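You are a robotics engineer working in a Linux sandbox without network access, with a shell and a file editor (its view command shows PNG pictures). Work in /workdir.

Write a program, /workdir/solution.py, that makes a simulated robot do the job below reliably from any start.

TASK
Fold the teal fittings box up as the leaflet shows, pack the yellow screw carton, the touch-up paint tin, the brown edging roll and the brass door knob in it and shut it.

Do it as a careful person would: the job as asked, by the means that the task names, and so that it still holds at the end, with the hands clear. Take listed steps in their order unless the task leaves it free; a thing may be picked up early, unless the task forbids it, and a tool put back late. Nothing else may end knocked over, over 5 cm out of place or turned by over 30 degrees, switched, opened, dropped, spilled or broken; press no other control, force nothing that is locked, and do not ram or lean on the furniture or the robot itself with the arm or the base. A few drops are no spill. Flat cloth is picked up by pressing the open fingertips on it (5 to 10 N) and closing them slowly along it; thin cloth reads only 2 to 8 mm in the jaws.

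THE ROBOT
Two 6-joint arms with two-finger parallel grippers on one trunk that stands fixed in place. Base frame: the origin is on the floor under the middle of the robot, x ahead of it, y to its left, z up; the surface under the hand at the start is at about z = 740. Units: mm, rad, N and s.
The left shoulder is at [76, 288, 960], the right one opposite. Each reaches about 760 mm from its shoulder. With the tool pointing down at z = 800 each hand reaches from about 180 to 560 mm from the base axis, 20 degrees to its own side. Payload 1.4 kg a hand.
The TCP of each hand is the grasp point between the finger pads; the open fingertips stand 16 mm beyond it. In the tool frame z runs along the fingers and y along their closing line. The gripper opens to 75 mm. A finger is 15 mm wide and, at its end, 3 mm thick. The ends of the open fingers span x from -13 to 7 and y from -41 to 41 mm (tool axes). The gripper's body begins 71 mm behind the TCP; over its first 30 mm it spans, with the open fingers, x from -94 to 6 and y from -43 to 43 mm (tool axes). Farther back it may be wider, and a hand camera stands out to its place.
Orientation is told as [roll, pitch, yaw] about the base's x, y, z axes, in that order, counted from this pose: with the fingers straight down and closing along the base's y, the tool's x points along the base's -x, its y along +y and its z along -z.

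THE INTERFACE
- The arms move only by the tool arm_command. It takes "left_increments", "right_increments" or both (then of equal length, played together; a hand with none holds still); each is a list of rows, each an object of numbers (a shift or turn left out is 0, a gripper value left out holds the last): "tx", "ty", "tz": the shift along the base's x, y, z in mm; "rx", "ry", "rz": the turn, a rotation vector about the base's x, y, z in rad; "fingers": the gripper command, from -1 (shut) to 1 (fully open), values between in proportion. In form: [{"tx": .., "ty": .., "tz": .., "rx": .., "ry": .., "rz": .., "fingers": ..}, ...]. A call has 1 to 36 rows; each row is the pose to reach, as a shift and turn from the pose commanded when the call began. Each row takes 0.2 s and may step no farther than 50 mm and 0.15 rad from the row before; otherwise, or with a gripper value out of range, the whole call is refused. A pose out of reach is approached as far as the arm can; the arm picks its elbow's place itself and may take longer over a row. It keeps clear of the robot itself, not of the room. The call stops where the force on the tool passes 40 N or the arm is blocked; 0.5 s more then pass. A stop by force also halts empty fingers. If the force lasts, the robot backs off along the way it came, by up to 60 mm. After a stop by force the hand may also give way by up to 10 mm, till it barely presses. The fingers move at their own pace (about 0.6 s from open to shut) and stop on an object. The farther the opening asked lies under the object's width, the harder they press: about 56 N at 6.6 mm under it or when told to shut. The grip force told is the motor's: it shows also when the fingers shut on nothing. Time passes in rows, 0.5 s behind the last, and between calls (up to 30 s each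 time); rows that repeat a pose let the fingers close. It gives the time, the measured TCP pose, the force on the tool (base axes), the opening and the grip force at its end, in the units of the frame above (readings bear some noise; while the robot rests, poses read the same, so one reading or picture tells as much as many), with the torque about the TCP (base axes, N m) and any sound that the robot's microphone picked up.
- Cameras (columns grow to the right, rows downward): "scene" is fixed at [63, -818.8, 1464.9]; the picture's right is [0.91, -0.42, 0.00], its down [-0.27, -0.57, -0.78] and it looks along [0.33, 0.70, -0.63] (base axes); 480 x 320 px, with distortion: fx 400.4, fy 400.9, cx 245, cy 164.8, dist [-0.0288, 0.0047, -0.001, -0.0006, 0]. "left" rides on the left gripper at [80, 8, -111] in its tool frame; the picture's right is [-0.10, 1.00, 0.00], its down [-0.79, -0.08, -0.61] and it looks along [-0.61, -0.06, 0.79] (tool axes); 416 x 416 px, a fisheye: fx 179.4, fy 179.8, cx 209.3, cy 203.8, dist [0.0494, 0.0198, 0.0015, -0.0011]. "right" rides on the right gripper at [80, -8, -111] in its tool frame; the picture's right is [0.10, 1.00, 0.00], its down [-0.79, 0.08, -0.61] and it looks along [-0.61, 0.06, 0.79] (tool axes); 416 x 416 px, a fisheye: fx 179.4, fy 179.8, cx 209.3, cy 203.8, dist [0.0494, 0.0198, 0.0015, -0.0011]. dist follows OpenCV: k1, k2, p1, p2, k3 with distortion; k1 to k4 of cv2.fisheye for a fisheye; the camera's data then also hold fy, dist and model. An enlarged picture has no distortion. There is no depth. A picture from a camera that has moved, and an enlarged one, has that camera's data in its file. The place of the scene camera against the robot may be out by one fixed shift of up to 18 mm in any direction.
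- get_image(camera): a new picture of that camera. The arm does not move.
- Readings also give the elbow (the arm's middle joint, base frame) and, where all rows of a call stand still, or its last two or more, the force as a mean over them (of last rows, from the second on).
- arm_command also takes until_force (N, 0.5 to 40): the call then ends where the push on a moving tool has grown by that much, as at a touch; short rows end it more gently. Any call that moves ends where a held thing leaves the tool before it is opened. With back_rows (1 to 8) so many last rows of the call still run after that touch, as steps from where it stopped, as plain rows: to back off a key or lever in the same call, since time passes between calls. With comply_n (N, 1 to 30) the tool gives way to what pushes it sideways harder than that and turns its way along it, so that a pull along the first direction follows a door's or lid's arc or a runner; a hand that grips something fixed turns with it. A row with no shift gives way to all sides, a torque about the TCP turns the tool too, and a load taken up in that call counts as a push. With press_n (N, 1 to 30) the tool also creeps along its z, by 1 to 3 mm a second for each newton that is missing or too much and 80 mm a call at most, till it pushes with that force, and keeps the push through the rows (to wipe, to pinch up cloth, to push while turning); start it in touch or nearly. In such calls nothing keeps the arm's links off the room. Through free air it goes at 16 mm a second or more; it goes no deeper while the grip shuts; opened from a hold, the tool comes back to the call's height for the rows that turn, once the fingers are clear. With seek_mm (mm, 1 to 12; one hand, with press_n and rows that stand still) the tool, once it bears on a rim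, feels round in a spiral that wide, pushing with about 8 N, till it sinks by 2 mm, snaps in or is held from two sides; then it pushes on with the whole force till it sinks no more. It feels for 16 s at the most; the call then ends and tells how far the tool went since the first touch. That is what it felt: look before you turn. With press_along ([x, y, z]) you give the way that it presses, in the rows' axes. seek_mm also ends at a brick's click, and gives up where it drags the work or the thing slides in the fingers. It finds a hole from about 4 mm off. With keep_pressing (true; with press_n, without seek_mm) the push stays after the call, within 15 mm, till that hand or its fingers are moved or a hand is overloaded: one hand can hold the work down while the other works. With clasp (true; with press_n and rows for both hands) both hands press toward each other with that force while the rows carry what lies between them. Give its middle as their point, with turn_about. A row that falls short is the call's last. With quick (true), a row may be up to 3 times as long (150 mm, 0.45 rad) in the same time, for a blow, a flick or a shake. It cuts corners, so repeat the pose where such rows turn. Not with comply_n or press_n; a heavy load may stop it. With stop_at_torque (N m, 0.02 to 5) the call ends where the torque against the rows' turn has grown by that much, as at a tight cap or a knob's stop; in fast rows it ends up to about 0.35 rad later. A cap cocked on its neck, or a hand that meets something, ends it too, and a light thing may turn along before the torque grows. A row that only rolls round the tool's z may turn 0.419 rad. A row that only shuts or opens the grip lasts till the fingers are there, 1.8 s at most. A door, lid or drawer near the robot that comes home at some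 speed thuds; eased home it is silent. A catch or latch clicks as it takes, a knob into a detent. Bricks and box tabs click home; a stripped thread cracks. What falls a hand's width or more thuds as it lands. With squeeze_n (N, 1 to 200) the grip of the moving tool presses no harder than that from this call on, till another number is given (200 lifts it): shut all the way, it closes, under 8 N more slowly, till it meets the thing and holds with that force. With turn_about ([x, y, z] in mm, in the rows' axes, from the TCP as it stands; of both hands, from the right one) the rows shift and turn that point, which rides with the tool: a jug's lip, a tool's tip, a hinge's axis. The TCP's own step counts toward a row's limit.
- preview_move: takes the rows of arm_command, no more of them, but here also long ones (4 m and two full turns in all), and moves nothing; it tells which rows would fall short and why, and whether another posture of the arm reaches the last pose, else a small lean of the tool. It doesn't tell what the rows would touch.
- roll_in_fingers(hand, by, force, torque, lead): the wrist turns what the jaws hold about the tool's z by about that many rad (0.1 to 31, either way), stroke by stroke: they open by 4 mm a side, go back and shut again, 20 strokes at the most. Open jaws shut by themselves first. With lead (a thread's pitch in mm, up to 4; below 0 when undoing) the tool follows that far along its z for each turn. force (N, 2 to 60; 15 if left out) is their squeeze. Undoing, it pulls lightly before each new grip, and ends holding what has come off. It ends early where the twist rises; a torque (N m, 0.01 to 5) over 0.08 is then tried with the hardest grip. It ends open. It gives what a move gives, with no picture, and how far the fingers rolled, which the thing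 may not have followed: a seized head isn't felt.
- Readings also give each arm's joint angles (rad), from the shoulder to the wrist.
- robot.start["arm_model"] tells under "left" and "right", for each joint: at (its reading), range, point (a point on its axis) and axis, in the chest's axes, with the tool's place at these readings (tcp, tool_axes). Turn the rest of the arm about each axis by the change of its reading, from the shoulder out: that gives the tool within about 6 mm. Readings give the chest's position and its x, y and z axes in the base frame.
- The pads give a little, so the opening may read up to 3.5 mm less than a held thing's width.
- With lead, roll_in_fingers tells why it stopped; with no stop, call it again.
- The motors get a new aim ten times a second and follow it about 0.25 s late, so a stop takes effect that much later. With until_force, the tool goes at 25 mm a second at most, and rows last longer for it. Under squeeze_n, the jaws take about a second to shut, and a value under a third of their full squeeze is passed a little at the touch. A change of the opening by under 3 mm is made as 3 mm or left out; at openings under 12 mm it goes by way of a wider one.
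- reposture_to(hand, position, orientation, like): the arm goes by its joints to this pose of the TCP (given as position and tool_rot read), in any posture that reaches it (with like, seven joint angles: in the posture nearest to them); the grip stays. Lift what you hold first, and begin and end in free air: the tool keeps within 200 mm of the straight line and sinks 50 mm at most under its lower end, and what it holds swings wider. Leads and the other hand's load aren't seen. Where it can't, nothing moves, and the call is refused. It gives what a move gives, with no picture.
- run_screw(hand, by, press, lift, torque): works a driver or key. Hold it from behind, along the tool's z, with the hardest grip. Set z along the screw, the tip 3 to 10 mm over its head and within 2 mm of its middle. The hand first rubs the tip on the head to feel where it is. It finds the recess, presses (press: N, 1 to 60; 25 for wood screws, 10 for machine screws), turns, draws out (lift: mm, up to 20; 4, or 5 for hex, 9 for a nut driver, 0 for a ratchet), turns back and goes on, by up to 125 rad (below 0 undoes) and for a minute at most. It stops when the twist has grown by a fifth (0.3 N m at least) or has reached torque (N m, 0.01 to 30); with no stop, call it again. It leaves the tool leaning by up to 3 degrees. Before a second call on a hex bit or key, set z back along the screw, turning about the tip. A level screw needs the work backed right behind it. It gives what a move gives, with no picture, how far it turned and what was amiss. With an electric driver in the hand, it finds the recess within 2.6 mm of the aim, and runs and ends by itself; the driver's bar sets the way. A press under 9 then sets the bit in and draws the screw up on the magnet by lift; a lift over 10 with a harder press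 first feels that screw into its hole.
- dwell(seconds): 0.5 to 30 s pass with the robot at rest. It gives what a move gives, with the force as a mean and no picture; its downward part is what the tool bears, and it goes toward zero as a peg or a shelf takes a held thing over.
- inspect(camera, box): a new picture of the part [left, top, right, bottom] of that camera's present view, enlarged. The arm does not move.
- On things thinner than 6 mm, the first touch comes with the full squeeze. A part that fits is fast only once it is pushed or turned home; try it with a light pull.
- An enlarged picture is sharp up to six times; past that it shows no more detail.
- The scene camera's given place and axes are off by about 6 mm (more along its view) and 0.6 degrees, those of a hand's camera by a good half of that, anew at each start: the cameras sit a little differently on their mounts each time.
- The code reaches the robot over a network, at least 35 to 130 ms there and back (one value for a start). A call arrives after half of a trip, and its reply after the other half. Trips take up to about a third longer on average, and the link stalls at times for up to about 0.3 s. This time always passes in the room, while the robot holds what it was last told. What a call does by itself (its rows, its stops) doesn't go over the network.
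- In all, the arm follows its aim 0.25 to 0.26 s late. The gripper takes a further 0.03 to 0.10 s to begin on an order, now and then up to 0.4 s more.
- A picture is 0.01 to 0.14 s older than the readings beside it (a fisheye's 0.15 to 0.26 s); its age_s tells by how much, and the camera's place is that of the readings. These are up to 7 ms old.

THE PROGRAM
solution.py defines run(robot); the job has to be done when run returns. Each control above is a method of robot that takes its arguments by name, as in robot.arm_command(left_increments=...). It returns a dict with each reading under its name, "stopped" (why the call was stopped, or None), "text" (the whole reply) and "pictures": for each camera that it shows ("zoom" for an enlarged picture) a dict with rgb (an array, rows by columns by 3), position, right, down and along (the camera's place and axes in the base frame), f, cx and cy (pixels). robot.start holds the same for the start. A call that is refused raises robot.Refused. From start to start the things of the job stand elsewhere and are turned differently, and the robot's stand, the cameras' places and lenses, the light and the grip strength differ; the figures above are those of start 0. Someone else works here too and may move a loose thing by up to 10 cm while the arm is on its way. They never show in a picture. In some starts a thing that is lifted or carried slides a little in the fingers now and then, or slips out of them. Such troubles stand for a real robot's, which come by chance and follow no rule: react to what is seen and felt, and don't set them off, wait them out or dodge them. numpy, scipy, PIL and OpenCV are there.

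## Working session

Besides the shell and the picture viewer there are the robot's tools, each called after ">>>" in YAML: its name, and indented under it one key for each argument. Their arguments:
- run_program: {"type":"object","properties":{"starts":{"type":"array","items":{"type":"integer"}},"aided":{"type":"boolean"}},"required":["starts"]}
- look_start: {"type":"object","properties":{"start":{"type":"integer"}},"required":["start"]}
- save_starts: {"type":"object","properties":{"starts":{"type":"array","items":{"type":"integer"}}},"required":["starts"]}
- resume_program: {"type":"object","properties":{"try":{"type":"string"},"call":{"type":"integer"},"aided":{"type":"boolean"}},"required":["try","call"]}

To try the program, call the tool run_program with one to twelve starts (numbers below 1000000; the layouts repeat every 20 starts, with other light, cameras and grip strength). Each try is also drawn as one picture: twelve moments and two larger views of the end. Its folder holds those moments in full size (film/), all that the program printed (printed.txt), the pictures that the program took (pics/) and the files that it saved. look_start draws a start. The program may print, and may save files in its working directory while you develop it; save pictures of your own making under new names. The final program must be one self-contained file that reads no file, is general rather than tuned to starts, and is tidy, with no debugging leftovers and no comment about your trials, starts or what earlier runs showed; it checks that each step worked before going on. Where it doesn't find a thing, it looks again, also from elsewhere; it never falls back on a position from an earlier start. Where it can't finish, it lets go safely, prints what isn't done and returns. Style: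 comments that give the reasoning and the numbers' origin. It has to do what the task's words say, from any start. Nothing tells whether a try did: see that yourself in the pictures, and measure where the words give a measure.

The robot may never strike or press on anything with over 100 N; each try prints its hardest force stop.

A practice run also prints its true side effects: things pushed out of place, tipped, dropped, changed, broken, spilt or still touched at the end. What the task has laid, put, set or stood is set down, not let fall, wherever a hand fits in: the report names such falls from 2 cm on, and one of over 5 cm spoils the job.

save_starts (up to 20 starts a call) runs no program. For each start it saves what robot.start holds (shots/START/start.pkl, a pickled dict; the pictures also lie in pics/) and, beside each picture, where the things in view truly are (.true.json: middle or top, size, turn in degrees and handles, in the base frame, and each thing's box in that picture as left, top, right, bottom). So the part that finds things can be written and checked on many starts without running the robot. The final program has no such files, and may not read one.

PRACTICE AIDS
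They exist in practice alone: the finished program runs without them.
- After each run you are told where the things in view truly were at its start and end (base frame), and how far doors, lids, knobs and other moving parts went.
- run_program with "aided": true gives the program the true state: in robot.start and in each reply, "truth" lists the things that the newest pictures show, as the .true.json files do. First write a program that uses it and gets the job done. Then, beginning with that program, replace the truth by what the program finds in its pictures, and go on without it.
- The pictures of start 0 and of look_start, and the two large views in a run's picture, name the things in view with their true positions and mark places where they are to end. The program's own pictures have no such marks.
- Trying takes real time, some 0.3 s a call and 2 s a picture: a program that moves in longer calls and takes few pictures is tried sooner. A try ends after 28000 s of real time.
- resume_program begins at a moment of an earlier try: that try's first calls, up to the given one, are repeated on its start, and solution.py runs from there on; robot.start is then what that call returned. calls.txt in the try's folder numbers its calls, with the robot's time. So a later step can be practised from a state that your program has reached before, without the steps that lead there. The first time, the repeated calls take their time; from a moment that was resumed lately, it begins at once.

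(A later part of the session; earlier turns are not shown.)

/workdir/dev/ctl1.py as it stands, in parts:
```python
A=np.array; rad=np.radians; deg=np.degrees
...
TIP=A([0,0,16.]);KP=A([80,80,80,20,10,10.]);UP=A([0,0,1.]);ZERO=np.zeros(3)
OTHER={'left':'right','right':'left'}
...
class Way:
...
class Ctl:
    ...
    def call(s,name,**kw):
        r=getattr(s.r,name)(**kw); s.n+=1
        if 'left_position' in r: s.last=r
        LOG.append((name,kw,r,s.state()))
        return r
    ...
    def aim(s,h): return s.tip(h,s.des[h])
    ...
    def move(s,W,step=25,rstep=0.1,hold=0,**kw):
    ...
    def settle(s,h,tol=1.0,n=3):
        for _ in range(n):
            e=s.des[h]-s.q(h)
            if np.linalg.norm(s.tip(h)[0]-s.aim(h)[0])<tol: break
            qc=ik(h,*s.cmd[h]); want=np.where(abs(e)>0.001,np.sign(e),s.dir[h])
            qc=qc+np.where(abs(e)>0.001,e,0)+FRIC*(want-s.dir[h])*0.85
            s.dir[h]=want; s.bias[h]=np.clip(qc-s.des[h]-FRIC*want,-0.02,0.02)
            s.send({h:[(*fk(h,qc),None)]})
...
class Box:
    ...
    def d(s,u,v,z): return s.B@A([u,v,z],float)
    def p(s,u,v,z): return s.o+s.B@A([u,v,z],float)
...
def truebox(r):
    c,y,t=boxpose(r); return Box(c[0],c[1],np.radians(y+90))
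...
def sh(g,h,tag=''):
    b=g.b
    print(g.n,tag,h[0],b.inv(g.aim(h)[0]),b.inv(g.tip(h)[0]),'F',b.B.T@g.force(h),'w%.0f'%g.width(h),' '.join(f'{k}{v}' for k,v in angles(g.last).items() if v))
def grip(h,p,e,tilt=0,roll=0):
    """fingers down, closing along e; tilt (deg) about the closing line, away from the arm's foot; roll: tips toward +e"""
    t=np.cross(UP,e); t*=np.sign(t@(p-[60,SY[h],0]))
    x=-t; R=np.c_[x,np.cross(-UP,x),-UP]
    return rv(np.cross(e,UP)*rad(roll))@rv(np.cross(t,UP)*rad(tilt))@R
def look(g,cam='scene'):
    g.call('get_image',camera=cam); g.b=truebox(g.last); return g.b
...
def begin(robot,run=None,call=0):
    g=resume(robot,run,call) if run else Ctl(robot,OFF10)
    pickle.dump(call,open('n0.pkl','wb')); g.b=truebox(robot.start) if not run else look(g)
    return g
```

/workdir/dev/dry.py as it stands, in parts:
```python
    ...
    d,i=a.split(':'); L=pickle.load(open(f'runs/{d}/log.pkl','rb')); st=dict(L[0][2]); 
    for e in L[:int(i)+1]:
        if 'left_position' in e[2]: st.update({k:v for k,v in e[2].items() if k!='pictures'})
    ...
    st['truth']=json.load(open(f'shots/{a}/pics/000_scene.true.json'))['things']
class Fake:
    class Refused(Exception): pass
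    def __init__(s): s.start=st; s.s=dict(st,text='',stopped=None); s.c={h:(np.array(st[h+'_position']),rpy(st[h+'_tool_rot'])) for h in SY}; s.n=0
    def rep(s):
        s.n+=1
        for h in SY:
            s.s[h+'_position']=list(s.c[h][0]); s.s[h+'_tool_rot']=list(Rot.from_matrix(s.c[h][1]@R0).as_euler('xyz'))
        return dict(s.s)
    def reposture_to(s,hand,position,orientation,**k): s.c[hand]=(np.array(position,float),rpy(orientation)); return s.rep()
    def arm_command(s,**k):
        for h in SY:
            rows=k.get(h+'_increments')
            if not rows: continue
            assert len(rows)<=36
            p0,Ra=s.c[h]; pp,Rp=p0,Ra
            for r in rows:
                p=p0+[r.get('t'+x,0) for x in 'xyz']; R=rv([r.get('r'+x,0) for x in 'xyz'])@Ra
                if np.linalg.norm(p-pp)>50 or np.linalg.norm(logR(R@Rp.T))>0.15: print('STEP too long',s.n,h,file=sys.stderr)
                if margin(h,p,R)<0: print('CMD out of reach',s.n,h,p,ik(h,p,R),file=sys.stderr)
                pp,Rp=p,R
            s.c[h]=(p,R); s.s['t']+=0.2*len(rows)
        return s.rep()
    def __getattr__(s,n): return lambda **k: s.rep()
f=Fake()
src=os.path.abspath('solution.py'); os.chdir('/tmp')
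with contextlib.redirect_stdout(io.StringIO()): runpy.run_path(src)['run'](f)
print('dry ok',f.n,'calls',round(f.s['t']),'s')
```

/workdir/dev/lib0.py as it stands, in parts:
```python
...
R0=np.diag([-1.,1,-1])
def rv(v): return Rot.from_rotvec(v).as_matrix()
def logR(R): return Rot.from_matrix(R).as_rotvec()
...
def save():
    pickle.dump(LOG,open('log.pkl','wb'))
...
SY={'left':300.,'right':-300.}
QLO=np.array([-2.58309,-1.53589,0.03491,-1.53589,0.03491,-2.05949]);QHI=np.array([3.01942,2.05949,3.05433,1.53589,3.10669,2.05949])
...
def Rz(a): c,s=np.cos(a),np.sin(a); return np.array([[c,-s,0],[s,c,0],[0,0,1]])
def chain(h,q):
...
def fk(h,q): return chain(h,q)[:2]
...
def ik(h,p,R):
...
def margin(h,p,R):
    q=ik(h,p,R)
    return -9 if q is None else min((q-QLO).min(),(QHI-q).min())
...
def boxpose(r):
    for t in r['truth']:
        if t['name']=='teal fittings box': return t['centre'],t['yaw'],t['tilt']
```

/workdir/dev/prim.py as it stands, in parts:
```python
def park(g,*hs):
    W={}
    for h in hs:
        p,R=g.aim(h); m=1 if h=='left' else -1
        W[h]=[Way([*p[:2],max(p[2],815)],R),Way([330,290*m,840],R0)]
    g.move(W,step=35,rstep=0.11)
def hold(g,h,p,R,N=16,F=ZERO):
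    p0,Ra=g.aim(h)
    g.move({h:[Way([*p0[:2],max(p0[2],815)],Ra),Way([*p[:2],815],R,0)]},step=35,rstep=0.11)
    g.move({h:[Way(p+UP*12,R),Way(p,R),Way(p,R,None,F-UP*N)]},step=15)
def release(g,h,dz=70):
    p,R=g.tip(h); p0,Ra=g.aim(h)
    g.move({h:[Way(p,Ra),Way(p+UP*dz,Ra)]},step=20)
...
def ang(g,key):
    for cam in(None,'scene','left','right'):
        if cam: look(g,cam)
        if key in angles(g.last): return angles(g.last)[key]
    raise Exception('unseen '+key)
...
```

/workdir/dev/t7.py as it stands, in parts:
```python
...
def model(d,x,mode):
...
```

```bash
cd /workdir
cat > dev/model.py <<'E'
HINGES={'fw':('base',-76.5,0,-1,0),'wt':('fw',-124.6,0,-1,0),'iw':('wt',-131.2,0,-1,0),'bw':('base',76.5,0,1,0),'lid':('bw',124.6,0,1,0),'lf':('lid',268,0,1,0)}
for _s,_m in(('l',1),('r',-1)):
    HINGES.update({_s+'s':('base',0,96.5*_m,0,_m),_s+'fe':(_s+'s',-73.2,0,-1,0),_s+'be':(_s+'s',73.2,0,1,0),_s+'lw':('lid',0,92*_m,0,_m)})
def frame(b,part,ang):
    if part=='base': return b.B,b.o
    up,u,v,eu,ev=HINGES[part]; R,t=frame(b,up,ang); c=A([u,v,1.5]); Q=rv(A([ev,-eu,0.])*rad(ang.get(part,0)))
    return R@Q,t+R@(c-Q@c)
def face(b,part,ang,u,v,dirn,flip,w=None,back=0,F=ZERO):
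    """fingertips at (u,v) of the flat blank, pointing at dirn deg in its plane"""
    R,t=frame(b,part,ang); z=A([np.cos(rad(dirn)),np.sin(rad(dirn)),0]); y=UP*flip
    return Way(t+R@(A([u,v,1.5])-back*z),R@np.c_[np.cross(y,z),y,z],w,F)
HULL=A([[x,y,z] for x in(-94,6) for y in(-43,43) for z in(-87,-117)]+[[100,0,-127],[80,0,-105],[80,0,-150],[0,0,0],[-44,0,-250]],float)
def ease(g,h,ways):
    o=9
    for w in ways:
        q=ik(h,w.p-w.R@TIP,w.R)
        if q is None: return -9
        q=q-g.off[h]; P=w.p+HULL@w.R.T
        o=min(o,(q-QLO).min(),(QHI-q).min(),(2.75-q[2])/2,np.maximum(P[:,0]-172,P[:,2]-895).min()/100)
    return o
def allang(g):
    a={}
    for cam in('left','right','scene'):
        look(g,cam); a.update({''.join(w[0] for w in t['name'][18:].split()) if t['name'][18:]!='lid' else 'lid':t['now'] for t in g.last['truth'] if 'now' in t})
    return a
def travel(g,h,to,z=830):
    """by the joints, with the fingertips at z or higher"""
    p0,Ra=g.aim(h); a=Way([*p0[:2],max(p0[2],z)],Ra); b=Way([*to.p[:2],max(to.p[2],z)],to.R,to.w)
    qa,qb=[ik(h,w.p-w.R@TIP,w.R) for w in(a,b)]
    W=[a]; n=int(abs(qb-qa).max()/0.3)+1
    for k in range(1,n+1):
        W.append(Way(a.p+(b.p-a.p)*k/n,fk(h,qa+(qb-qa)*k/n)[1],to.w))
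    return W+[to]
def ear(g,h,key,end=146):
    m=1 if key[0]=='l' else -1; su=-1 if key[1]=='f' else 1; sk=key[0]+'s'
    for k in range(3):
        a=ang(g,key); b=g.b
        if a>=80: break
        best=[]
        for flip in(1,-1):
          for tilt in(-20,-10,0,10,20):
            for t0 in (a,a+15,a+30):
                at=lambda t,w=None,back=0,flip=flip,tilt=tilt:face(b,key,{sk:87,key:t},su*(73.2+38),m*122,-90*m+tilt,flip,w,back)
                best.append((min(0.15,ease(g,h,[at(t0,back=50)]+[at(t) for t in np.linspace(t0,end,8)]))-0.001*(abs(tilt)+t0-a),flip,tilt,t0,at))
        sc,flip,tilt,t0,at=max(best,key=lambda x:x[0]); print(key,round(sc,2),flip,tilt,t0)
        g.move({h:travel(g,h,Way(at(a,back=35).p,at(t0).R,44),815)},step=30,rstep=0.12); g.settle(h,1.5)
        g.move({h:Way(at(a).p,at(t0).R)},step=12)
        g.move({h:at(t0,0)},step=4,hold=4); sh(g,h,'gripped')
        g.move({h:[at(t) for t in np.linspace(t0,end,int((end-t0)/6)+2)]},rstep=0.11); sh(g,h,'round')
        g.call('dwell',seconds=10); sh(g,h,'held')
        g.move({h:[at(t) for t in np.linspace(end,88,11)]+[at(88,20),at(88,20),at(88,None,45)]},rstep=0.11,step=15); sh(g,h,'free'); print(boxpose(g.last)); g.b=truebox(g.last); end+=4
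def ears(g,m):
    h='left' if m>0 else 'right'; o=OTHER[h]; b=g.b; p=b.p(0,-60*m,3)
    hold(g,o,p,grip(o,p,b.d(0,m,0),15,15),N=10); print(boxpose(g.last)); g.b=truebox(g.last)
    ear(g,h,h[0]+'fe'); ear(g,h,h[0]+'be'); release(g,o); park(g,o)
    g.move({h:travel(g,h,Way([330,290*m,840],R0))},step=35,rstep=0.12); print(boxpose(g.last)); g.b=truebox(g.last)
E
cat > dev/mk.sh <<'E'
cd /workdir; cat dev/lib0.py dev/ctl1.py dev/prim.py dev/model.py dev/$1.py > solution.py
E
cat > dev/e7.py <<'E'
def run(robot):
    try:
        g=begin(robot,'020_start10',91)
        ears(g,1); ears(g,-1); print('ears done',g.n)
    finally: save()
E
sed -i 's/with contextlib.redirect_stdout(io.StringIO()): runpy/with contextlib.redirect_stdout(sys.stdout if len(sys.argv)>2 else io.StringIO()): runpy/' dev/dry.py
sh dev/mk.sh e7; python3 dev/dry.py 020_start10:91 v | grep -v "^[0-9(]"
```

```text
lfe 0.12 1 0 29
lfe 0.12 1 0 29
lfe 0.12 1 0 29
lbe 0.05 -1 10 -1
lbe -0.03 -1 10 -1Traceback (most recent call last):
  File "/workdir/dev/dry.py", line 38, in <module>
    with contextlib.redirect_stdout(sys.stdout if len(sys.argv)>2 else io.StringIO()): runpy.run_path(src)['run'](f)
                                                                                       ~~~~~~~~~~~~~~~~~~~~~~~~~~^^^
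  File "/workdir/solution.py", line 415, in run
    ears(g,1); ears(g,-1); print('ears done',g.n)
    ~~~~^^^^^
  File "/workdir/solution.py", line 410, in ears
    ear(g,h,h[0]+'fe'); ear(g,h,h[0]+'be'); release(g,o); park(g,o)
                        ~~~^^^^^^^^^^^^^^^
  File "/workdir/solution.py", line 404, in ear
    g.move({h:[at(t) for t in np.linspace(t0,end,int((end-t0)/6)+2)]},rstep=0.11); sh(g,h,'round')
    ~~~~~~^^^^^^^^^^^^^^^^^^^^^^^^^^^^^^^^^^^^^^^^^^^^^^^^^^^^^^^^^^^^^^^^^^^^^^^
  File "/workdir/solution.py", line 153, in move
    if q is None or min((q-s.off[h]-QLO).min(),(QHI-q+s.off[h]).min())<0.02: raise Exception(f'reach {h} {pk} {q}')
                                                                             ^^^^^^^^^^^^^^^^^^^^^^^^^^^^^^^^^^^^^^
Exception: reach left [440.7  79.1 768. ] [ 0.5  0.8  1.5  0.9  1.4 -2.1]
```

```bash
cd /workdir; python3 - <<'E'
s=open('dev/model.py').read()
s=s.replace("""            for t0 in (a,a+15,a+30):
""","""            for t0,end in((a+i,top-j) for i in(0,15,30) for j in(0,4,8,16)):
""").replace("def ear(g,h,key,end=146)","def ear(g,h,key,top=146)").replace("end+=4","top+=4")
s=s.replace("min(0.15,ease(","min(0.07,ease(").replace("-0.001*(abs(tilt)+t0-a),flip,tilt,t0,at)","-0.0002*(abs(tilt)+t0-a+5*(top-end)),flip,tilt,t0,end,at)").replace("sc,flip,tilt,t0,at=","sc,flip,tilt,t0,end,at=").replace("print(key,round(sc,2),flip,tilt,t0)","print(key,round(sc,2),flip,tilt,t0,end)")
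open('dev/model.py','w').write(s)
E
sh dev/mk.sh e7; python3 dev/dry.py 020_start10:91 v | grep -v "^[0-9(]"
```

```text
lfe 0.06 1 0 29 146
lfe 0.06 1 0 29 150
lfe 0.06 1 0 29 154
lbe 0.06 -1 10 -1 142
lbe 0.06 -1 10 -1 142
lbe 0.05 -1 10 -1 138
rfe 0.06 -1 0 29 146
rfe 0.06 -1 0 29 150
rfe 0.06 -1 0 29 154
rbe 0.06 1 -10 -1 138
rbe 0.05 1 -10 -1 134
rbe 0.05 1 -10 -1 138
ears done 210
dry ok 119 calls 374 s
```

>>> resume_program:
  try: "runs/020_start10"
  call: 91
  aided: true

```text
start 10: the program crashed; ended at 202 s after 10 calls; force stops 0; side effects: spares is still touched; spares left front ear is still touched; picture: runs/022_start10/film.png
truly, at the start (base frame, mm): teal fittings box middle [431.0, -42.0, 741.0], turned -97.0 degrees; yellow screw carton middle [265.0, 130.0, 752.0], turned -71.0 degrees; teal fittings box inside top [432.0, -42.0, 743.0], turned -97.0 degrees; touch-up paint tin middle [520.0, 223.0, 755.0], turned 151.0 degrees; brown edging roll middle [305.0, -261.0, 751.0], turned -140.0 degrees; brass door knob middle [456.0, -322.0, 753.0], turned -138.0 degrees; teal fittings box left front ear middle [345.0, 91.0, 742.0], turned to 0.0 degrees (shut 90.0, open 0.0); teal fittings box right front ear middle [314.0, -149.0, 741.0], turned to -0.0 degrees (shut 90.0, open 0.0); teal fittings box right side middle [415.0, -162.0, 741.0], turned to 0.0 degrees (shut 90.0, open 0.0); teal fittings box wall top middle [304.0, -26.0, 741.0], turned to -0.0 degrees (shut 90.0, open 0.0); teal fittings box inner wall middle [277.0, -22.0, 741.0], turned to -0.0 degrees (shut 90.0, open 0.0); teal fittings box front wall middle [331.0, -29.0, 741.0], turned to -0.0 degrees (shut 90.0, open 0.0); teal fittings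 box left side middle [446.0, 78.0, 741.0], turned to 0.0 degrees (shut 90.0, open 0.0); teal fittings box right back ear middle [515.0, -174.0, 742.0], turned to 0.0 degrees (shut 90.0, open 0.0); teal fittings box left back ear middle [545.0, 65.0, 741.0], turned to 0.0 degrees (shut 90.0, open 0.0); teal fittings box back wall middle [531.0, -55.0, 741.0], turned to -0.0 degrees (shut 90.0, open 0.0)
truly, at the end (base frame, mm): teal fittings box middle [399.0, 4.0, 741.0], turned -92.0 degrees; yellow screw carton middle [306.0, 335.0, 752.0], turned -72.0 degrees; teal fittings box inside top [401.0, 4.0, 743.0], turned -92.0 degrees; touch-up paint tin middle [401.0, 334.0, 755.0], turned 150.0 degrees; brown edging roll middle [305.0, -261.0, 751.0], turned -140.0 degrees; brass door knob middle [456.0, -322.0, 753.0], turned -138.0 degrees; teal fittings box left front ear middle [324.0, 76.0, 767.0], turned to 81.0 degrees (shut 90.0, open 0.0); teal fittings box right side middle [396.0, -94.0, 766.0], turned to 84.4 degrees (shut 90.0, open 0.0); teal fittings box front wall middle [299.0, 8.0, 742.0], turned to 0.8 degrees (shut 90.0, open 0.0); teal fittings box wall top middle [271.0, 9.0, 742.0], turned to 0.1 degrees (shut 90.0, open 0.0); teal fittings box left side middle [403.0, 102.0, 766.0], turned to 87.9 degrees (shut 90.0, open 0.0); teal fittings box right front ear middle [294.0, -91.0, 765.0], turned to -0.9 degrees (shut 90.0, open 0.0); teal fittings box inner wall middle [244.0, 10.0, 743.0], turned to 0.0 degrees (shut 90.0, open 0.0); teal fittings box right back ear middle [496.0, -98.0, 765.0], turned to -1.0 degrees (shut 90.0, open 0.0); teal fittings box back wall middle [500.0, 1.0, 742.0], turned to 0.1 degrees (shut 90.0, open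 0.0); teal fittings box left back ear middle [503.0, 99.0, 765.0], turned to -0.8 degrees (shut 90.0, open 0.0)
truly, parts that move: teal fittings box left front ear turns from 90 (shut) to 0 (open) degrees: 0 at the start, -1.1 to 81 on the way, 81 at the end; teal fittings box right front ear turns from 90 (shut) to 0 (open) degrees: -0 at the start, -0.9 to -0 on the way, -0.9 at the end; teal fittings box right side turns from 90 (shut) to 0 (open) degrees: 0 at the start, 0 to 84.4 on the way, 84.4 at the end; teal fittings box wall top turns from 90 (shut) to 0 (open) degrees: -0 at the start, -0 to 0.1 on the way, 0.1 at the end; teal fittings box inner wall turns from 90 (shut) to 0 (open) degrees: -0 at the start, -0 to -0 on the way, 0 at the end; teal fittings box front wall turns from 90 (shut) to 0 (open) degrees: -0 at the start, -0 to 0.9 on the way, 0.8 at the end; teal fittings box left side turns from 90 (shut) to 0 (open) degrees: 0 at the start, 0 to 87.9 on the way, 87.9 at the end; teal fittings box right back ear turns from 90 (shut) to 0 (open) degrees: 0 at the start, -1 to 0 on the way, -1 at the end
([399.0, 1.0, 741.0], -91.0, 0)
lfe 0.06 1 0 29 146
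100 gripped l [-106.4   79.4   27.9] [-108.7   83.5   26.5] F [-0.2 -0.9  1.5] w2 lfe30 rs84 fw1 rfe-1 ls87 rbe-1 lbe-1
   !! 101 ['left hand out of reach, approached as far as the arm can: row 11 (row 11: the arm would meet the other arm; short by 4.0 mm and 0.105 rad)']
Traceback (most recent call last):
  File "solution.py", line 415, in run
    ears(g,1); ears(g,-1); print('ears done',g.n)
    ~~~~^^^^^
  File "solution.py", line 410, in ears
    ear(g,h,h[0]+'fe'); ear(g,h,h[0]+'be'); release(g,o); park(g,o)
    ~~~^^^^^^^^^^^^^^^
  File "solution.py", line 404, in ear
    g.move({h:[at(t) for t in np.linspace(t0,end,int((end-t0)/6)+2)]},rstep=0.11); sh(g,h,'round')
    ~~~~~~^^^^^^^^^^^^^^^^^^^^^^^^^^^^^^^^^^^^^^^^^^^^^^^^^^^^^^^^^^^^^^^^^^^^^^^
  File "solution.py", line 162, in move
    return s.send(rows,**kw)
           ~~~~~~^^^^^^^^^^^
  File "solution.py", line 177, in send
    if r['stopped'] or 'out of reach' in r['text']: raise Exception('stopped')
                                                    ^^^^^^^^^^^^^^^^^^^^^^^^^^
Exception: stopped
```

```bash
cd /workdir; python3 - <<'E'
s=open('dev/model.py').read()
i=s.index('def ears(g,m)')
s=s[:i]+'''def grip_side(g,h,m,u=0,t=80,tilt=15):
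    sk='ls' if m>0 else 'rs'; b=g.b; a=ang(g,sk)
    opts=[lambda t,w=None,back=0,b=b,flip=flip:face(b,sk,{sk:t},u,m*122,-90*m+m*tilt,flip,w,back) for flip in(1,-1)]
    at=max(opts,key=lambda f:ease(g,h,[f(a),f(t)]))
    g.move({h:travel(g,h,at(a,40,38),815)},step=30,rstep=0.12); g.settle(h,1.5)
    g.move({h:[at(a),at(a,0),at(a),at(a),at(a),at(t)]},step=12); sh(g,h,'side held'); print(boxpose(g.last))
    return at
def free_side(g,h,at,t=85):
    g.move({h:[at(t),at(t,24),at(t),at(t,None,55)]},step=15)
def stow(g,h):
    g.move({h:travel(g,h,Way([330,SY[h]*0.97,840],R0))},step=35,rstep=0.12)
def ears(g,m):
    h='left' if m>0 else 'right'; o=OTHER[h]
    at=grip_side(g,o,-m); g.b=truebox(g.last)
    ear(g,h,h[0]+'fe'); ear(g,h,h[0]+'be'); stow(g,h); free_side(g,o,at); print(boxpose(g.last)); g.b=truebox(g.last)
'''
open('dev/model.py','w').write(s)
s=open('dev/dry.py').read()
s=s.replace("class Fake:",'''def balls(h,p,R):
    q=ik(h,p,R)
    if q is None: return np.zeros((1,4))
    _,_,P,_=chain(h,q); B=[]
    T=lambda x,y,z,r:B.append([*(p+R@[x,y,z]),r])
    for x in(-79,-44,-9):
        for y in(-28,0,28): T(x,y,-86,19)
    T(0,0,0,12);T(-12,0,-25,20);T(-20,0,-50,26);T(-55,0,-58,22);T(-44,0,-120,35);T(-44,0,-166,42);T(80,0,-118,26);T(40,0,-130,14);T(0,0,-135,14)
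    B.append([*P[3],45])
    for k in np.linspace(0,1,7): B.append([*(P[2]+(P[3]-P[2])*k),38]); B.append([*(P[1]+(P[2]-P[1])*k),42])
    return np.array(B)
def gap(a,b): return (np.linalg.norm(a[:,None,:3]-b[None,:,:3],axis=2)-a[:,None,3]-b[None,:,3]).min()
class Fake:''').replace("""        for h in SY:
            rows=k.get""","""        tr={h:[s.c[h]] for h in SY}
        for h in SY:
            rows=k.get""").replace("                pp,Rp=p,R\n","                pp,Rp=p,R; tr[h].append((p,R))\n").replace("s.s['t']+=0.2*len(rows)\n","""s.s['t']+=0.2*len(rows)
        G=[gap(*[balls(h,*tr[h][min(i,len(tr[h])-1)]) for h in SY]) for i in range(max(map(len,tr.values())))]
        if min(G)<25: print('ARMS near',s.n,'row',np.argmin(G),round(min(G)),file=sys.stderr)
""").replace("for e in L[:int(i)+1]:","for e in L[:int(i)+1-pickle.load(open(f'runs/{d}/n0.pkl','rb'))]:").replace("s.n=0","s.n=int(a.split(':')[1]) if ':' in a else 0")
open('dev/dry.py','w').write(s)
E
python3 dev/dry.py 020_start10:91 2>&1 | head -5; echo; sh dev/mk.sh e7; python3 dev/dry.py 020_start10:91
```

```text
ARMS near 161 row 10 24
ARMS near 170 row 10 23
ARMS near 179 row 19 24
dry ok 210 calls 374 s

dry ok 214 calls 372 s
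```

```bash
cd /workdir; cat > dev/e7.py <<'E'
import re
def probe(g,N=150):
    rng=np.random.default_rng(0); D=[]
    while len(D)<N:
        R={h:rv(np.r_[rng.normal(0,.3,2),0])@Rz(rng.uniform(-2.6,2.6))@R0 for h in SY}
        pr=A([rng.uniform(330,480),rng.uniform(-90,0),800]); a=rng.uniform(0.1,3.0); d=A([np.cos(a),np.sin(a),0]); pl=pr+[rng.uniform(-30,30),0,rng.uniform(-30,60)]
        P=[pl+d*s for s in np.arange(280,20,-8)]
        if margin('right',pr,R['right'])<.05 or min(margin('left',p,R['left']) for p in P[8:])<.05 or margin('left',P[0],R['left'])<.05: continue
        row=lambda h,p:dict(zip(('tx','ty','tz','rx','ry','rz'),map(float,[*(p-g.cmd[h][0]),*logR(R[h]@g.cmd[h][1].T)])))
        t=g.r.preview_move(left_increments=[row('left',p) for p in P],right_increments=[row('right',pr) for p in P])['text']; g.n+=1
        D.append((pr,R,P,t))
    pickle.dump(D,open('probe.pkl','wb'))
def run(robot):
    try:
        g=begin(robot,'020_start10',91)
        ears(g,1); ears(g,-1); print('ears done',g.n)
        save(); probe(g)
    finally: save()
E
sh dev/mk.sh e7
```

```text
(no output)
```

>>> resume_program:
  try: "runs/020_start10"
  call: 91
  aided: true

```text
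start 10: the program ran to its end; ended at 353 s after 193 calls; force stops 0; side effects: none; picture: runs/023_start10/film.png
truly, at the start (base frame, mm): teal fittings box middle [431.0, -42.0, 741.0], turned -97.0 degrees; yellow screw carton middle [265.0, 130.0, 752.0], turned -71.0 degrees; teal fittings box inside top [432.0, -42.0, 743.0], turned -97.0 degrees; touch-up paint tin middle [520.0, 223.0, 755.0], turned 151.0 degrees; brown edging roll middle [305.0, -261.0, 751.0], turned -140.0 degrees; brass door knob middle [456.0, -322.0, 753.0], turned -138.0 degrees; teal fittings box left front ear middle [345.0, 91.0, 742.0], turned to 0.0 degrees (shut 90.0, open 0.0); teal fittings box right front ear middle [314.0, -149.0, 741.0], turned to -0.0 degrees (shut 90.0, open 0.0); teal fittings box right side middle [415.0, -162.0, 741.0], turned to 0.0 degrees (shut 90.0, open 0.0); teal fittings box wall top middle [304.0, -26.0, 741.0], turned to -0.0 degrees (shut 90.0, open 0.0); teal fittings box inner wall middle [277.0, -22.0, 741.0], turned to -0.0 degrees (shut 90.0, open 0.0); teal fittings box front wall middle [331.0, -29.0, 741.0], turned to -0.0 degrees (shut 90.0, open 0.0); teal fittings box left side middle [446.0, 78.0, 741.0], turned to 0.0 degrees (shut 90.0, open 0.0); teal fittings box right back ear middle [515.0, -174.0, 742.0], turned to 0.0 degrees (shut 90.0, open 0.0); teal fittings box left back ear middle [545.0, 65.0, 741.0], turned to 0.0 degrees (shut 90.0, open 0.0); teal fittings box back wall middle [531.0, -55.0, 741.0], turned to -0.0 degrees (shut 90.0, open 0.0)
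truly, at the end (base frame, mm): teal fittings box middle [396.0, -3.0, 742.0], turned -92.0 degrees; yellow screw carton middle [306.0, 335.0, 752.0], turned -72.0 degrees; teal fittings box inside top [397.0, -4.0, 743.0], turned -92.0 degrees; touch-up paint tin middle [401.0, 334.0, 755.0], turned 150.0 degrees; brown edging roll middle [305.0, -261.0, 751.0], turned -140.0 degrees; brass door knob middle [456.0, -322.0, 753.0], turned -138.0 degrees; teal fittings box left side middle [399.0, 96.0, 765.0], turned to 81.9 degrees (shut 90.0, open 0.0); teal fittings box left front ear middle [323.0, 70.0, 769.0], turned to 86.1 degrees (shut 90.0, open 0.0); teal fittings box left back ear middle [474.0, 67.0, 769.0], turned to 84.0 degrees (shut 90.0, open 0.0); teal fittings box front wall middle [295.0, 0.0, 742.0], turned to 0.6 degrees (shut 90.0, open 0.0); teal fittings box wall top middle [268.0, 1.0, 742.0], turned to 0.0 degrees (shut 90.0, open 0.0); teal fittings box back wall middle [496.0, -7.0, 742.0], turned to 0.0 degrees (shut 90.0, open 0.0); teal fittings box right front ear middle [318.0, -70.0, 768.0], turned to 86.4 degrees (shut 90.0, open 0.0); teal fittings box inner wall middle [241.0, 2.0, 742.0], turned to 0.0 degrees (shut 90.0, open 0.0); teal fittings box right back ear middle [468.0, -78.0, 768.0], turned to 86.5 degrees (shut 90.0, open 0.0); teal fittings box right side middle [392.0, -102.0, 766.0], turned to 85.3 degrees (shut 90.0, open 0.0)
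truly, parts that move: teal fittings box left front ear turns from 90 (shut) to 0 (open) degrees: 0 at the start, -1.1 to 145 on the way, 86.1 at the end; teal fittings box right front ear turns from 90 (shut) to 0 (open) degrees: -0 at the start, -0.9 to 145.2 on the way, 86.4 at the end; teal fittings box right side turns from 90 (shut) to 0 (open) degrees: 0 at the start, 0 to 87.8 on the way, 85.3 at the end; teal fittings box wall top turns from 90 (shut) to 0 (open) degrees: -0 at the start, -0 to 0.1 on the way, 0 at the end; teal fittings box inner wall turns from 90 (shut) to 0 (open) degrees: -0 at the start, -0 to -0 on the way, 0 at the end; teal fittings box front wall turns from 90 (shut) to 0 (open) degrees: -0 at the start, -0 to 0.9 on the way, 0.6 at the end; teal fittings box left side turns from 90 (shut) to 0 (open) degrees: 0 at the start, 0 to 87.7 on the way, 81.9 at the end; teal fittings box right back ear turns from 90 (shut) to 0 (open) degrees: 0 at the start, -1 to 145.3 on the way, 86.5 at the end
97 side held r [   0.  -100.9   26.6] [   1.8 -100.5   26.5] F [-0.4 -0.4  0.7] w2 rs80 rbe-1 rfe-1 fw1 ls85 rlw1 lfe-1
([398.0, 1.0, 742.0], -91.0, 0)
lfe 0.06 1 0 29 146
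101 gripped l [-106.4   79.4   27.9] [-106.1   83.2   28.5] F [-0.3 -0.8  0.7] w2 lfe28 rs79 fw1 rbe-1 rfe-1 ls88 rlw1
102 round l [-41.7  76.6  28.1] [-46.4  79.5  28.3] F [ 1.1 -0.8 -0.1] w2 lfe145 rs80 ls88 rbe-1 rfe-1 fw1 lbe-1
103 held l [-41.7  76.6  28.1] [-45.9  79.3  28.3] F [ 1.  -0.7 -0.3] w2 lfe145 rs80 ls88 rbe-1 rfe-1 fw1 lbe-1
104 free l [-74.5  62.3  73.9] [-71.3  63.5  76.2] F [-0.6 -0.5  1.1] w20 rs79 lfe86 rbe-1 ls85 rfe-1 fw1 lbe-1
([401.0, -1.0, 742.0], -91.0, 0)
lbe 0.06 -1 10 -1 142
110 gripped l [111.2  98.5  26.9] [113.7  99.8  26.2] F [-0.3 -0.3 -0. ] w2 rs80 llw1 rbe-1 rfe-1 ls88 fw1
111 round l [43.3 74.5 28.2] [39.8 74.4 28.3] F [ 1.  -0.3 -0.7] w2 rs80 lbe141 ls87 rbe-1 rfe-1 lfe86 fw1 llw1
112 held l [43.3 74.5 28.2] [39.6 74.5 28.4] F [ 1.  -0.3 -0.6] w2 rs80 lbe142 ls87 rbe-1 rfe-1 lfe86 fw1 llw1
113 free l [74.3 70.  72.8] [73.8 68.1 73. ] F [-0.1  0.3  0.8] w20 rs79 lbe84 ls85 rbe-1 rfe-1 fw1 llw1 lfe86
([401.0, -1.0, 742.0], -92.0, 0)
([398.0, -2.0, 742.0], -91.0, 0)
118 side held l [ -0.  100.9  26.6] [ -0.2 101.3  27.8] F [ 0.  -0.3 -0.2] w2 ls80 rs82 lfe86 lbe84 rfe-1 rbe-1 fw1
([395.0, -4.0, 742.0], -92.0, 0)
rfe 0.06 -1 0 29 146
122 gripped r [-106.4  -79.4   27.9] [-104.1  -82.4   27.2] F [-0.9  0.3  1.1] w2 ls79 rfe29 lfe86 lbe84 fw1 rs87 rbe-1
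123 round r [-41.7 -76.6  28.1] [-46.5 -78.9  27.3] F [ 1.1  0.5 -0.8] w2 ls79 rfe145 rs87 lfe86 lbe84 fw1 rbe-1
124 held r [-41.7 -76.6  28.1] [-46.5 -79.   27.2] F [ 1.1  0.5 -1. ] w2 ls79 rfe145 rs87 lfe86 lbe84 fw1 rbe-1
125 free r [-74.5 -62.3  73.9] [-72.7 -62.9  75. ] F [-0.   0.3 -0.7] w20 ls79 rfe86 lfe86 lbe84 rs85 fw1 rbe-1
([395.0, -6.0, 742.0], -92.0, 0)
rbe 0.07 1 0 -1 146
129 gripped r [111.2 -98.5  26.9] [108.5 -98.7  22. ] F [ 0.1 -0.4  1.9] w2 ls79 rbe-1 lfe86 lbe84 rlw1 rs88 fw1
130 round r [ 41.7 -76.6  28.1] [ 44.9 -76.7  25.1] F [-0.3 -0.  -0.2] w2 ls79 rbe145 rs87 lfe86 lbe84 rfe86 fw1 rlw1
131 held r [ 41.7 -76.6  28.1] [ 44.5 -76.6  25.2] F [-0.3 -0.  -0.2] w2 ls79 rbe145 rs87 lfe86 lbe84 rfe86 fw1 rlw1
132 free r [ 74.5 -62.3  73.9] [ 74.  -63.1  69.8] F [ 0.  -0.   0.5] w20 ls78 rbe86 lfe86 lbe84 rs85 fw1 rlw1 rfe86
([396.0, -7.0, 743.0], -92.0, 1)
([396.0, -3.0, 742.0], -92.0, 0)
ears done 134
```

```bash
cd /workdir
cat > dev/t10.py <<'E'
import sys,re;sys.path.insert(0,'dev')
from lib0 import *
D=pickle.load(open('runs/023_start10/probe.pkl','rb'))
print(D[0][3][:600])
src=open('dev/dry.py').read(); exec(src[src.index('def balls'):src.index('class Fake')])
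o=[]
for pr,R,P,t in D:
    m=re.search(r'left hand would fall short: rows? (\d+)',t)
    if not m or 'other arm' not in t: print('?',t[:150]); continue
    i=int(m.group(1))-1
    a,b=balls('left',P[i],R['left']),balls('right',pr,R['right'])
    G=np.linalg.norm(a[:,None,:3]-b[None,:,:3],axis=2)-a[:,None,3]-b[None,:,3]
    k=np.unravel_index(G.argmin(),G.shape); o.append((round(G.min()),i,*sorted(map(int,k))))
print(sorted(o))
E
python3 dev/t10.py
```

```text
left hand would fall short: row 24, 25, 26, 27, 28, 29, 30, 31, 32, 33 (row 24: the arm would meet the other arm; short by 6.0 mm and 0.0 rad; another posture of the arm reaches the last pose)
? left hand would fall short: row 1, 2, 3, 4, 5, 6, 7, 8, 9, 10, 11, 12 (row 1: the arm would meet the robot's body; short by 81.0 mm and 0.419 rad; ano
? every row is in reach
? left hand would fall short: row 1, 2, 3, 4, 5, 6, 7, 8, 9, 11, 12, 13, 14, 15, 16, 17, 18, 19, 20, 21, 22, 23, 24, 25, 26, 27, 28, 29, 30, 31, 32, 33 
? left hand would fall short: row 1, 2, 3, 4, 5, 6, 7, 8, 9, 10, 11, 12, 13, 14, 15, 16, 17, 18, 19, 20, 21, 22, 23, 24, 25, 26, 27, 28, 29, 30, 31, 32,
? every row is in reach
? left hand would fall short: row 1, 2, 3, 4, 5, 6, 7, 8, 9, 10, 11, 12, 13, 23, 24, 25, 26, 27, 28, 29, 30, 31, 32, 33 (row 1: the arm would meet the r
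? every row is in reach
? every row is in reach
? left hand would fall short: row 1, 2, 3, 4, 5, 6, 7, 8, 9, 10, 11, 12, 13, 14, 15, 16, 17, 18, 19, 20, 21, 22, 23, 24, 25, 26, 27, 28, 29, 30, 31, 32,
? left hand would fall short: row 1, 2, 3, 4, 5, 6, 7, 8, 9, 23, 24, 25, 26, 27, 28, 29, 30, 31, 32, 33 (row 1: the arm would meet the robot's body; sho
? left hand would fall short: row 1, 2, 3, 4, 5, 6, 7, 8, 9, 10, 11, 12, 13, 14, 15, 16, 17, 18, 19, 20, 21, 22, 23, 24, 25, 26, 27, 28, 29, 30, 31, 32,
? every row is in reach
? left hand would fall short: row 1, 2, 27, 28, 29, 30, 31, 32, 33 (row 1: the arm would meet the robot's body; short by 9.0 mm and 0.017 rad; another p
? left hand would fall short: row 1, 2, 3, 4, 5, 6, 7, 8, 9, 10, 11, 12, 13, 14, 15, 16, 17, 18, 19, 20, 21, 22, 23, 24, 25, 26, 27, 28, 29, 30, 31, 32,
? left hand would fall short: row 1, 2, 3, 4, 5, 6, 7, 8, 9, 22, 23, 24, 25, 26, 27, 28, 29, 30, 31, 32, 33 (row 1: the arm would meet the robot's body;
? every row is in reach
? left hand would fall short: row 1, 2, 3, 4, 5, 6, 7, 8, 9, 10, 11, 12, 13, 14, 23, 24, 25, 26, 27, 28, 29, 30, 31, 32, 33 (row 1: the arm would meet t
? left hand would fall short: row 1, 2, 3, 4, 5, 6, 7, 8, 9, 10, 11, 12, 13, 14, 15, 16, 17, 18, 19, 20, 21, 22, 23, 24, 26, 27, 28, 29, 30, 31, 32, 33 
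? every row is in reach
? left hand would fall short: row 1, 2, 3, 4, 5, 6, 7, 8, 9, 10, 11, 12, 13, 14, 15, 33 (row 1: the arm would meet the robot's body; short by 92.0 mm an
? left hand would fall short: row 1, 2, 3, 4, 5, 6, 7, 8, 9, 10, 11, 12, 13, 14, 15, 16, 17, 18, 19, 20, 21, 22, 23, 24, 25, 26, 27, 28, 29, 30 (row 1: 
? left hand would fall short: row 1, 2, 3, 4, 5, 6, 7, 8, 9 (row 1: the arm would meet the robot's body; short by 32.0 mm and 0.052 rad; another posture
? left hand would fall short: row 1, 2, 3, 4, 29, 30, 31, 32, 33 (row 1: the arm would meet the robot's body; short by 25.0 mm and 0.035 rad; another po
? every row is in reach
? left hand would fall short: row 1, 2, 3, 4, 5, 6, 7, 8, 9, 10, 11, 12, 13, 14, 15, 16, 17, 18, 19, 20, 21, 22, 23, 24, 25, 26, 27, 28, 29, 30, 31, 32,
? every row is in reach
? left hand would fall short: row 1, 2, 3, 4, 5, 6, 7, 8, 9, 10, 11, 12, 13, 14, 15, 16, 17, 18, 19, 20, 21, 22, 23, 24, 25, 26, 27, 28, 29, 30, 31, 32,
? every row is in reach
? left hand would fall short: row 1, 2, 3, 4, 5, 6, 7, 8, 9, 10, 11, 12, 13, 14, 15, 16, 17, 18, 19, 20, 21, 22, 23, 24, 25, 26, 27, 28, 29, 30, 31, 32,
? left hand would fall short: row 1, 2, 3, 4, 5, 6, 23, 24, 25, 26, 27, 28, 29, 30, 31, 32, 33 (row 1: the arm would meet the robot's body; short by 40.
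? left hand would fall short: row 1, 2, 3, 4, 5, 6, 7, 8, 22, 23, 24, 25, 26, 27, 28, 29, 30, 31, 32, 33 (row 1: the arm would meet the robot's body; sh
? left hand would fall short: row 1, 2, 27, 28, 29, 30, 31, 32, 33 (row 1: the arm would meet the robot's body; short by 18.0 mm and 0.122 rad; another 
? left hand would fall short: row 1, 2, 3, 4, 5, 14, 15, 16, 17, 18, 19, 20, 21, 22, 23, 24, 25, 26, 27, 28, 29, 30, 31, 32, 33 (row 1: the arm would me
? left hand would fall short: row 1, 2, 3, 4, 5, 6, 25, 26, 27, 28, 29, 30, 31, 32, 33 (row 1: the arm would meet the robot's body; short by 38.0 mm and
? left hand would fall short: row 1, 2, 3, 4, 5, 6, 7, 8, 9, 10, 11, 12, 13, 14, 15, 16, 17, 18, 19, 20, 21, 22, 23, 24, 25, 26, 27, 28, 29, 30, 31, 32,
? left hand would fall short: row 1, 2, 3, 4, 5, 6, 7, 8, 9, 10, 11, 12, 13, 14, 15, 16, 17, 18, 19, 20, 21, 22, 23, 24, 25, 26, 27, 28, 29, 30, 31, 32,
? every row is in reach
? left hand would fall short: row 1, 2, 3, 4, 5, 6, 7, 33 (row 1: the arm would meet the robot's body; short by 29.0 mm and 0.07 rad; another posture of
? left hand would fall short: row 1, 2, 3, 4, 5, 6, 7, 8, 27, 28, 29, 30, 31, 32, 33 (row 1: the arm would meet the robot's body; short by 39.0 mm and 0
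? left hand would fall short: row 1, 2, 3, 4, 5, 6, 7, 8, 9, 10, 11, 12, 13, 14, 15, 19, 20, 21, 22, 23, 24, 25, 26, 27, 28, 29, 30, 31, 32, 33 (row 1: 
? left hand would fall short: row 1, 2, 3, 4, 20, 25, 26, 27, 28, 29, 30, 31, 32, 33 (row 1: the arm would meet the robot's body; short by 18.0 mm and 0
? left hand would fall short: row 1, 2, 3, 4, 5, 6, 7, 8, 9, 10, 11, 12, 13, 14, 15, 16, 17, 24, 25, 26, 27, 28, 29, 30, 31, 32, 33 (row 1: the arm woul
? left hand would fall short: row 1, 2, 3, 4, 5, 6, 7, 8, 9, 10, 11, 12, 13, 14, 15, 16, 17, 18, 19, 20, 21, 22, 23, 24, 25, 26, 27, 28, 29, 30, 31, 32,
? left hand would fall short: row 1, 2, 3, 4, 24, 25, 26, 27, 28, 29, 30, 31, 32, 33 (row 1: the arm would meet the robot's body; short by 11.0 mm and 0
? left hand would fall short: row 1, 2, 3, 19, 20, 21, 22, 23, 24, 25, 26, 27, 28, 29, 30, 31, 32, 33 (row 1: the arm would meet the robot's body; short
? every row is in reach
? left hand would fall short: row 1, 2, 3, 4, 17, 18, 19, 20, 21, 22, 23, 24, 25, 26, 27, 28, 29, 30, 31, 32, 33 (row 1: the arm would meet the robot's 
? left hand would fall short: row 1, 2, 3, 4, 5, 6, 7, 8, 9, 10, 11, 12, 13, 14, 15, 16, 23, 24, 25, 26, 27, 28, 29, 30, 31, 32, 33 (row 1: the arm woul
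? left hand would fall short: row 1, 2, 3, 4, 5, 6, 7, 8, 21, 22, 23, 24, 25, 26, 27, 28, 29, 30, 31, 32, 33 (row 1: the arm would meet the robot's body
? left hand would fall short: row 1, 2, 3, 4, 5, 6, 7, 8, 9, 10, 20, 21, 22, 23, 24, 25, 26, 27, 28, 29, 30, 31, 32, 33 (row 1: the arm would meet the r
? every row is in reach
? left hand would fall short: row 1, 2, 3, 4, 5, 6, 7, 8, 9, 10, 11, 12, 13, 19, 20, 21, 22, 23, 24, 25, 26, 27, 28, 29, 30, 31, 32, 33 (row 1: the arm 
? left hand would fall short: row 1, 2, 3, 4, 5, 6, 7, 8, 9, 10, 11, 12, 15, 16, 17, 18, 19, 20, 21, 22, 23, 24, 25, 26, 27, 28, 29, 30, 31, 32, 33 (row
? left hand would fall short: row 1, 2, 3, 4, 5, 6, 7, 8, 9, 10, 11, 12, 13, 14, 15, 16, 17, 18, 19, 20, 21, 22, 23, 24, 25, 26, 27, 28, 29, 30, 31, 32,
? left hand would fall short: row 1, 2, 3, 4, 5, 6, 7, 8, 9, 10, 11, 12, 13, 14, 15, 23, 24, 25, 26, 27, 28, 29, 30, 31, 32, 33 (row 1: the arm would me
? left hand would fall short: row 1, 2, 3, 4, 5, 6, 7, 22, 23, 24, 25, 26, 27, 28, 29, 30, 31, 32, 33 (row 1: the arm would meet the robot's body; short
? left hand would fall short: row 1, 2, 3, 4, 5, 6, 7, 13, 14, 15, 16, 17, 18, 19, 20, 21, 22, 23, 24, 25, 26, 27, 28, 29, 30, 31, 32, 33 (row 1: the ar
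? left hand would fall short: row 1, 2, 3, 4, 17, 18, 19, 20, 21, 22, 23, 24, 25, 26, 27, 28, 29, 30, 31, 32, 33 (row 1: the arm would meet the robot's 
[(-35, 26, 7, 15), (-35, 31, 13, 15), (-35, 32, 14, 15), (-33, 22, 5, 15), (-31, 20, 12, 15), (-30, 17, 0, 15), (-30, 17, 13, 15), (-29, 24, 1, 15), (-29, 25, 2, 12), (-29, 32, 14, 15), (-27, 23, 6, 15), (-27, 32, 6, 16), (-26, 22, 0, 12), (-25, 23, 1, 2), (-25, 31, 1, 8), (-24, 16, 14, 15), (-24, 19, 14, 15), (-24, 20, 1, 15), (-24, 29, 2, 6), (-19, 23, 0, 3), (-19, 27, 13, 15), (-17, 27, 14, 15), (-14, 17, 14, 15), (-13, 28, 0, 14), (-13, 28, 15, 15), (-13, 32, 1, 2), (-12, 21, 0, 14), (-12, 24, 8, 12), (-12, 30, 1, 15), (-11, 24, 3, 12), (-10, 20, 10, 15), (-10, 27, 7, 15), (-10, 27, 15, 17), (-10, 30, 3, 8), (-8, 26, 2, 6), (-7, 21, 0, 2), (-6, 18, 5, 15), (-6, 20, 1, 8), (-6, 29, 5, 6), (-6, 30, 5, 10), (-5, 19, 0, 8), (-3, 10, 13, 15), (-3, 18, 0, 12), (-3, 32, 8, 10), (-2, 1, 14, 18), (-2, 16, 1, 2), (-2, 18, 3, 6), (-1, 17, 2, 8), (-1, 28, 3, 8), (0, 16, 10, 15), (0, 23, 13, 15), (2, 9, 0, 0), (5, 18, 0, 5), (5, 20, 5, 12), (5, 32, 6, 8), (8, 17, 2, 8), (10, 17, 0, 12), (10, 19, 2, 12), (11, 22, 0, 6), (15, 14, 0, 2), (15, 19, 18, 25), (15, 24, 3, 6), (16, 11, 0, 14), (17, 22, 0, 14), (19, 9, 2, 14), (21, 13, 2, 8), (23, 22, 6, 6), (24, 14, 2, 5), (25, 8, 2, 2), (25, 16, 0, 3), (26, 6, 2, 14), (26, 9, 0, 2), (27, 5, 0, 14), (27, 13, 2, 14), (28, 9, 14, 15), (28, 18, 18, 18), (30, 8, 0, 18), (30, 11, 0, 2), (31, 6, 0, 0), (32, 9, 2, 14), (32, 12, 2, 14), (38, 7, 18, 18), (39, 0, 0, 14), (39, 8, 0, 0), (39, 13, 6, 14), (40, 16, 8, 14), (41, 11, 14, 18), (44, 11, 0, 14), (49, 7, 14, 14), (51, 5, 2, 2), (64, 0, 18, 27), (184, 0, 2, 20)]
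```

```bash
cd /workdir; cat > dev/t10.py <<'E'
import sys,re;sys.path.insert(0,'dev')
from lib0 import *
from scipy.optimize import least_squares
D=pickle.load(open('runs/023_start10/probe.pkl','rb')); S=[]
for pr,R,P,t in D:
    m=re.search(r'left hand would fall short: rows? (\d+)',t)
    if not m or 'other arm' not in t or m.group(1)=='1': continue
    i=int(m.group(1))-1; pl=(P[i]+P[i-1])/2
    if ik('left',pl,R['left']) is None: continue
    S.append([(p,R[h],chain(h,ik(h,p,R[h]))[2]) for h,p in(('left',pl),('right',pr))])
x0=np.array([-79,28,-86,22, -9,28,-86,19, -44,-130,40, -44,-166,45, 80,-118,15, 45,38, -20,-45,24, -60,-55,22.])
def B(x,p,R,P):
    L=[[x[0],y*x[1],x[2],x[3]] for y in(-1,0,1)]+[[x[4],y*x[5],x[6],x[7]] for y in(-1,0,1)]+[[(x[0]+x[4])/2,y*(x[1]+x[5])/2,(x[2]+x[6])/2,(x[3]+x[7])/2] for y in(-1,1)]+[[x[8],0,x[9],x[10]],[x[11],0,x[12],x[13]],[x[14],0,x[15],x[16]],[x[19],0,x[20],x[21]],[x[22],0,x[23],x[24]],[0,0,0,14]]
    L=np.array(L); L[:,:3]=p+L[:,:3]@R.T
    return np.r_[L,[[*P[3],x[17]]],[[*(P[2]+(P[3]-P[2])*k),x[18]] for k in np.linspace(0,.85,6)]]
def res(x):
    o=[]
    for a,b in S:
        a,b=B(x,*a),B(x,*b); o.append((np.linalg.norm(a[:,None,:3]-b[None,:,:3],axis=2)-a[:,None,3]-b[None,:,3]).min())
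    return np.r_[o,(x-x0)*0.15]
f=least_squares(res,x0,loss='soft_l1',f_scale=5); print(len(S),f.x.round()); print(np.sort(f.fun[:len(S)]).round()[::3])
E
python3 dev/t10.py
```

```text
89 [ -91.   43. -108.   12.   -3.   57.  -95.   11.  -50. -119.   21.  -47. -201.   61.   92. -121.    1.   66.   35.  -13.  -52.    6.  -59.  -64.    7.]
[-47. -25. -17. -13. -11.  -6.  -5.  -5.  -4.  -3.  -1.  -1.  -0.  -0.  -0.   0.   0.   1.   1.   2.   2.   3.   3.   4.   5.   8.  12.  14.  19.  28.]
```

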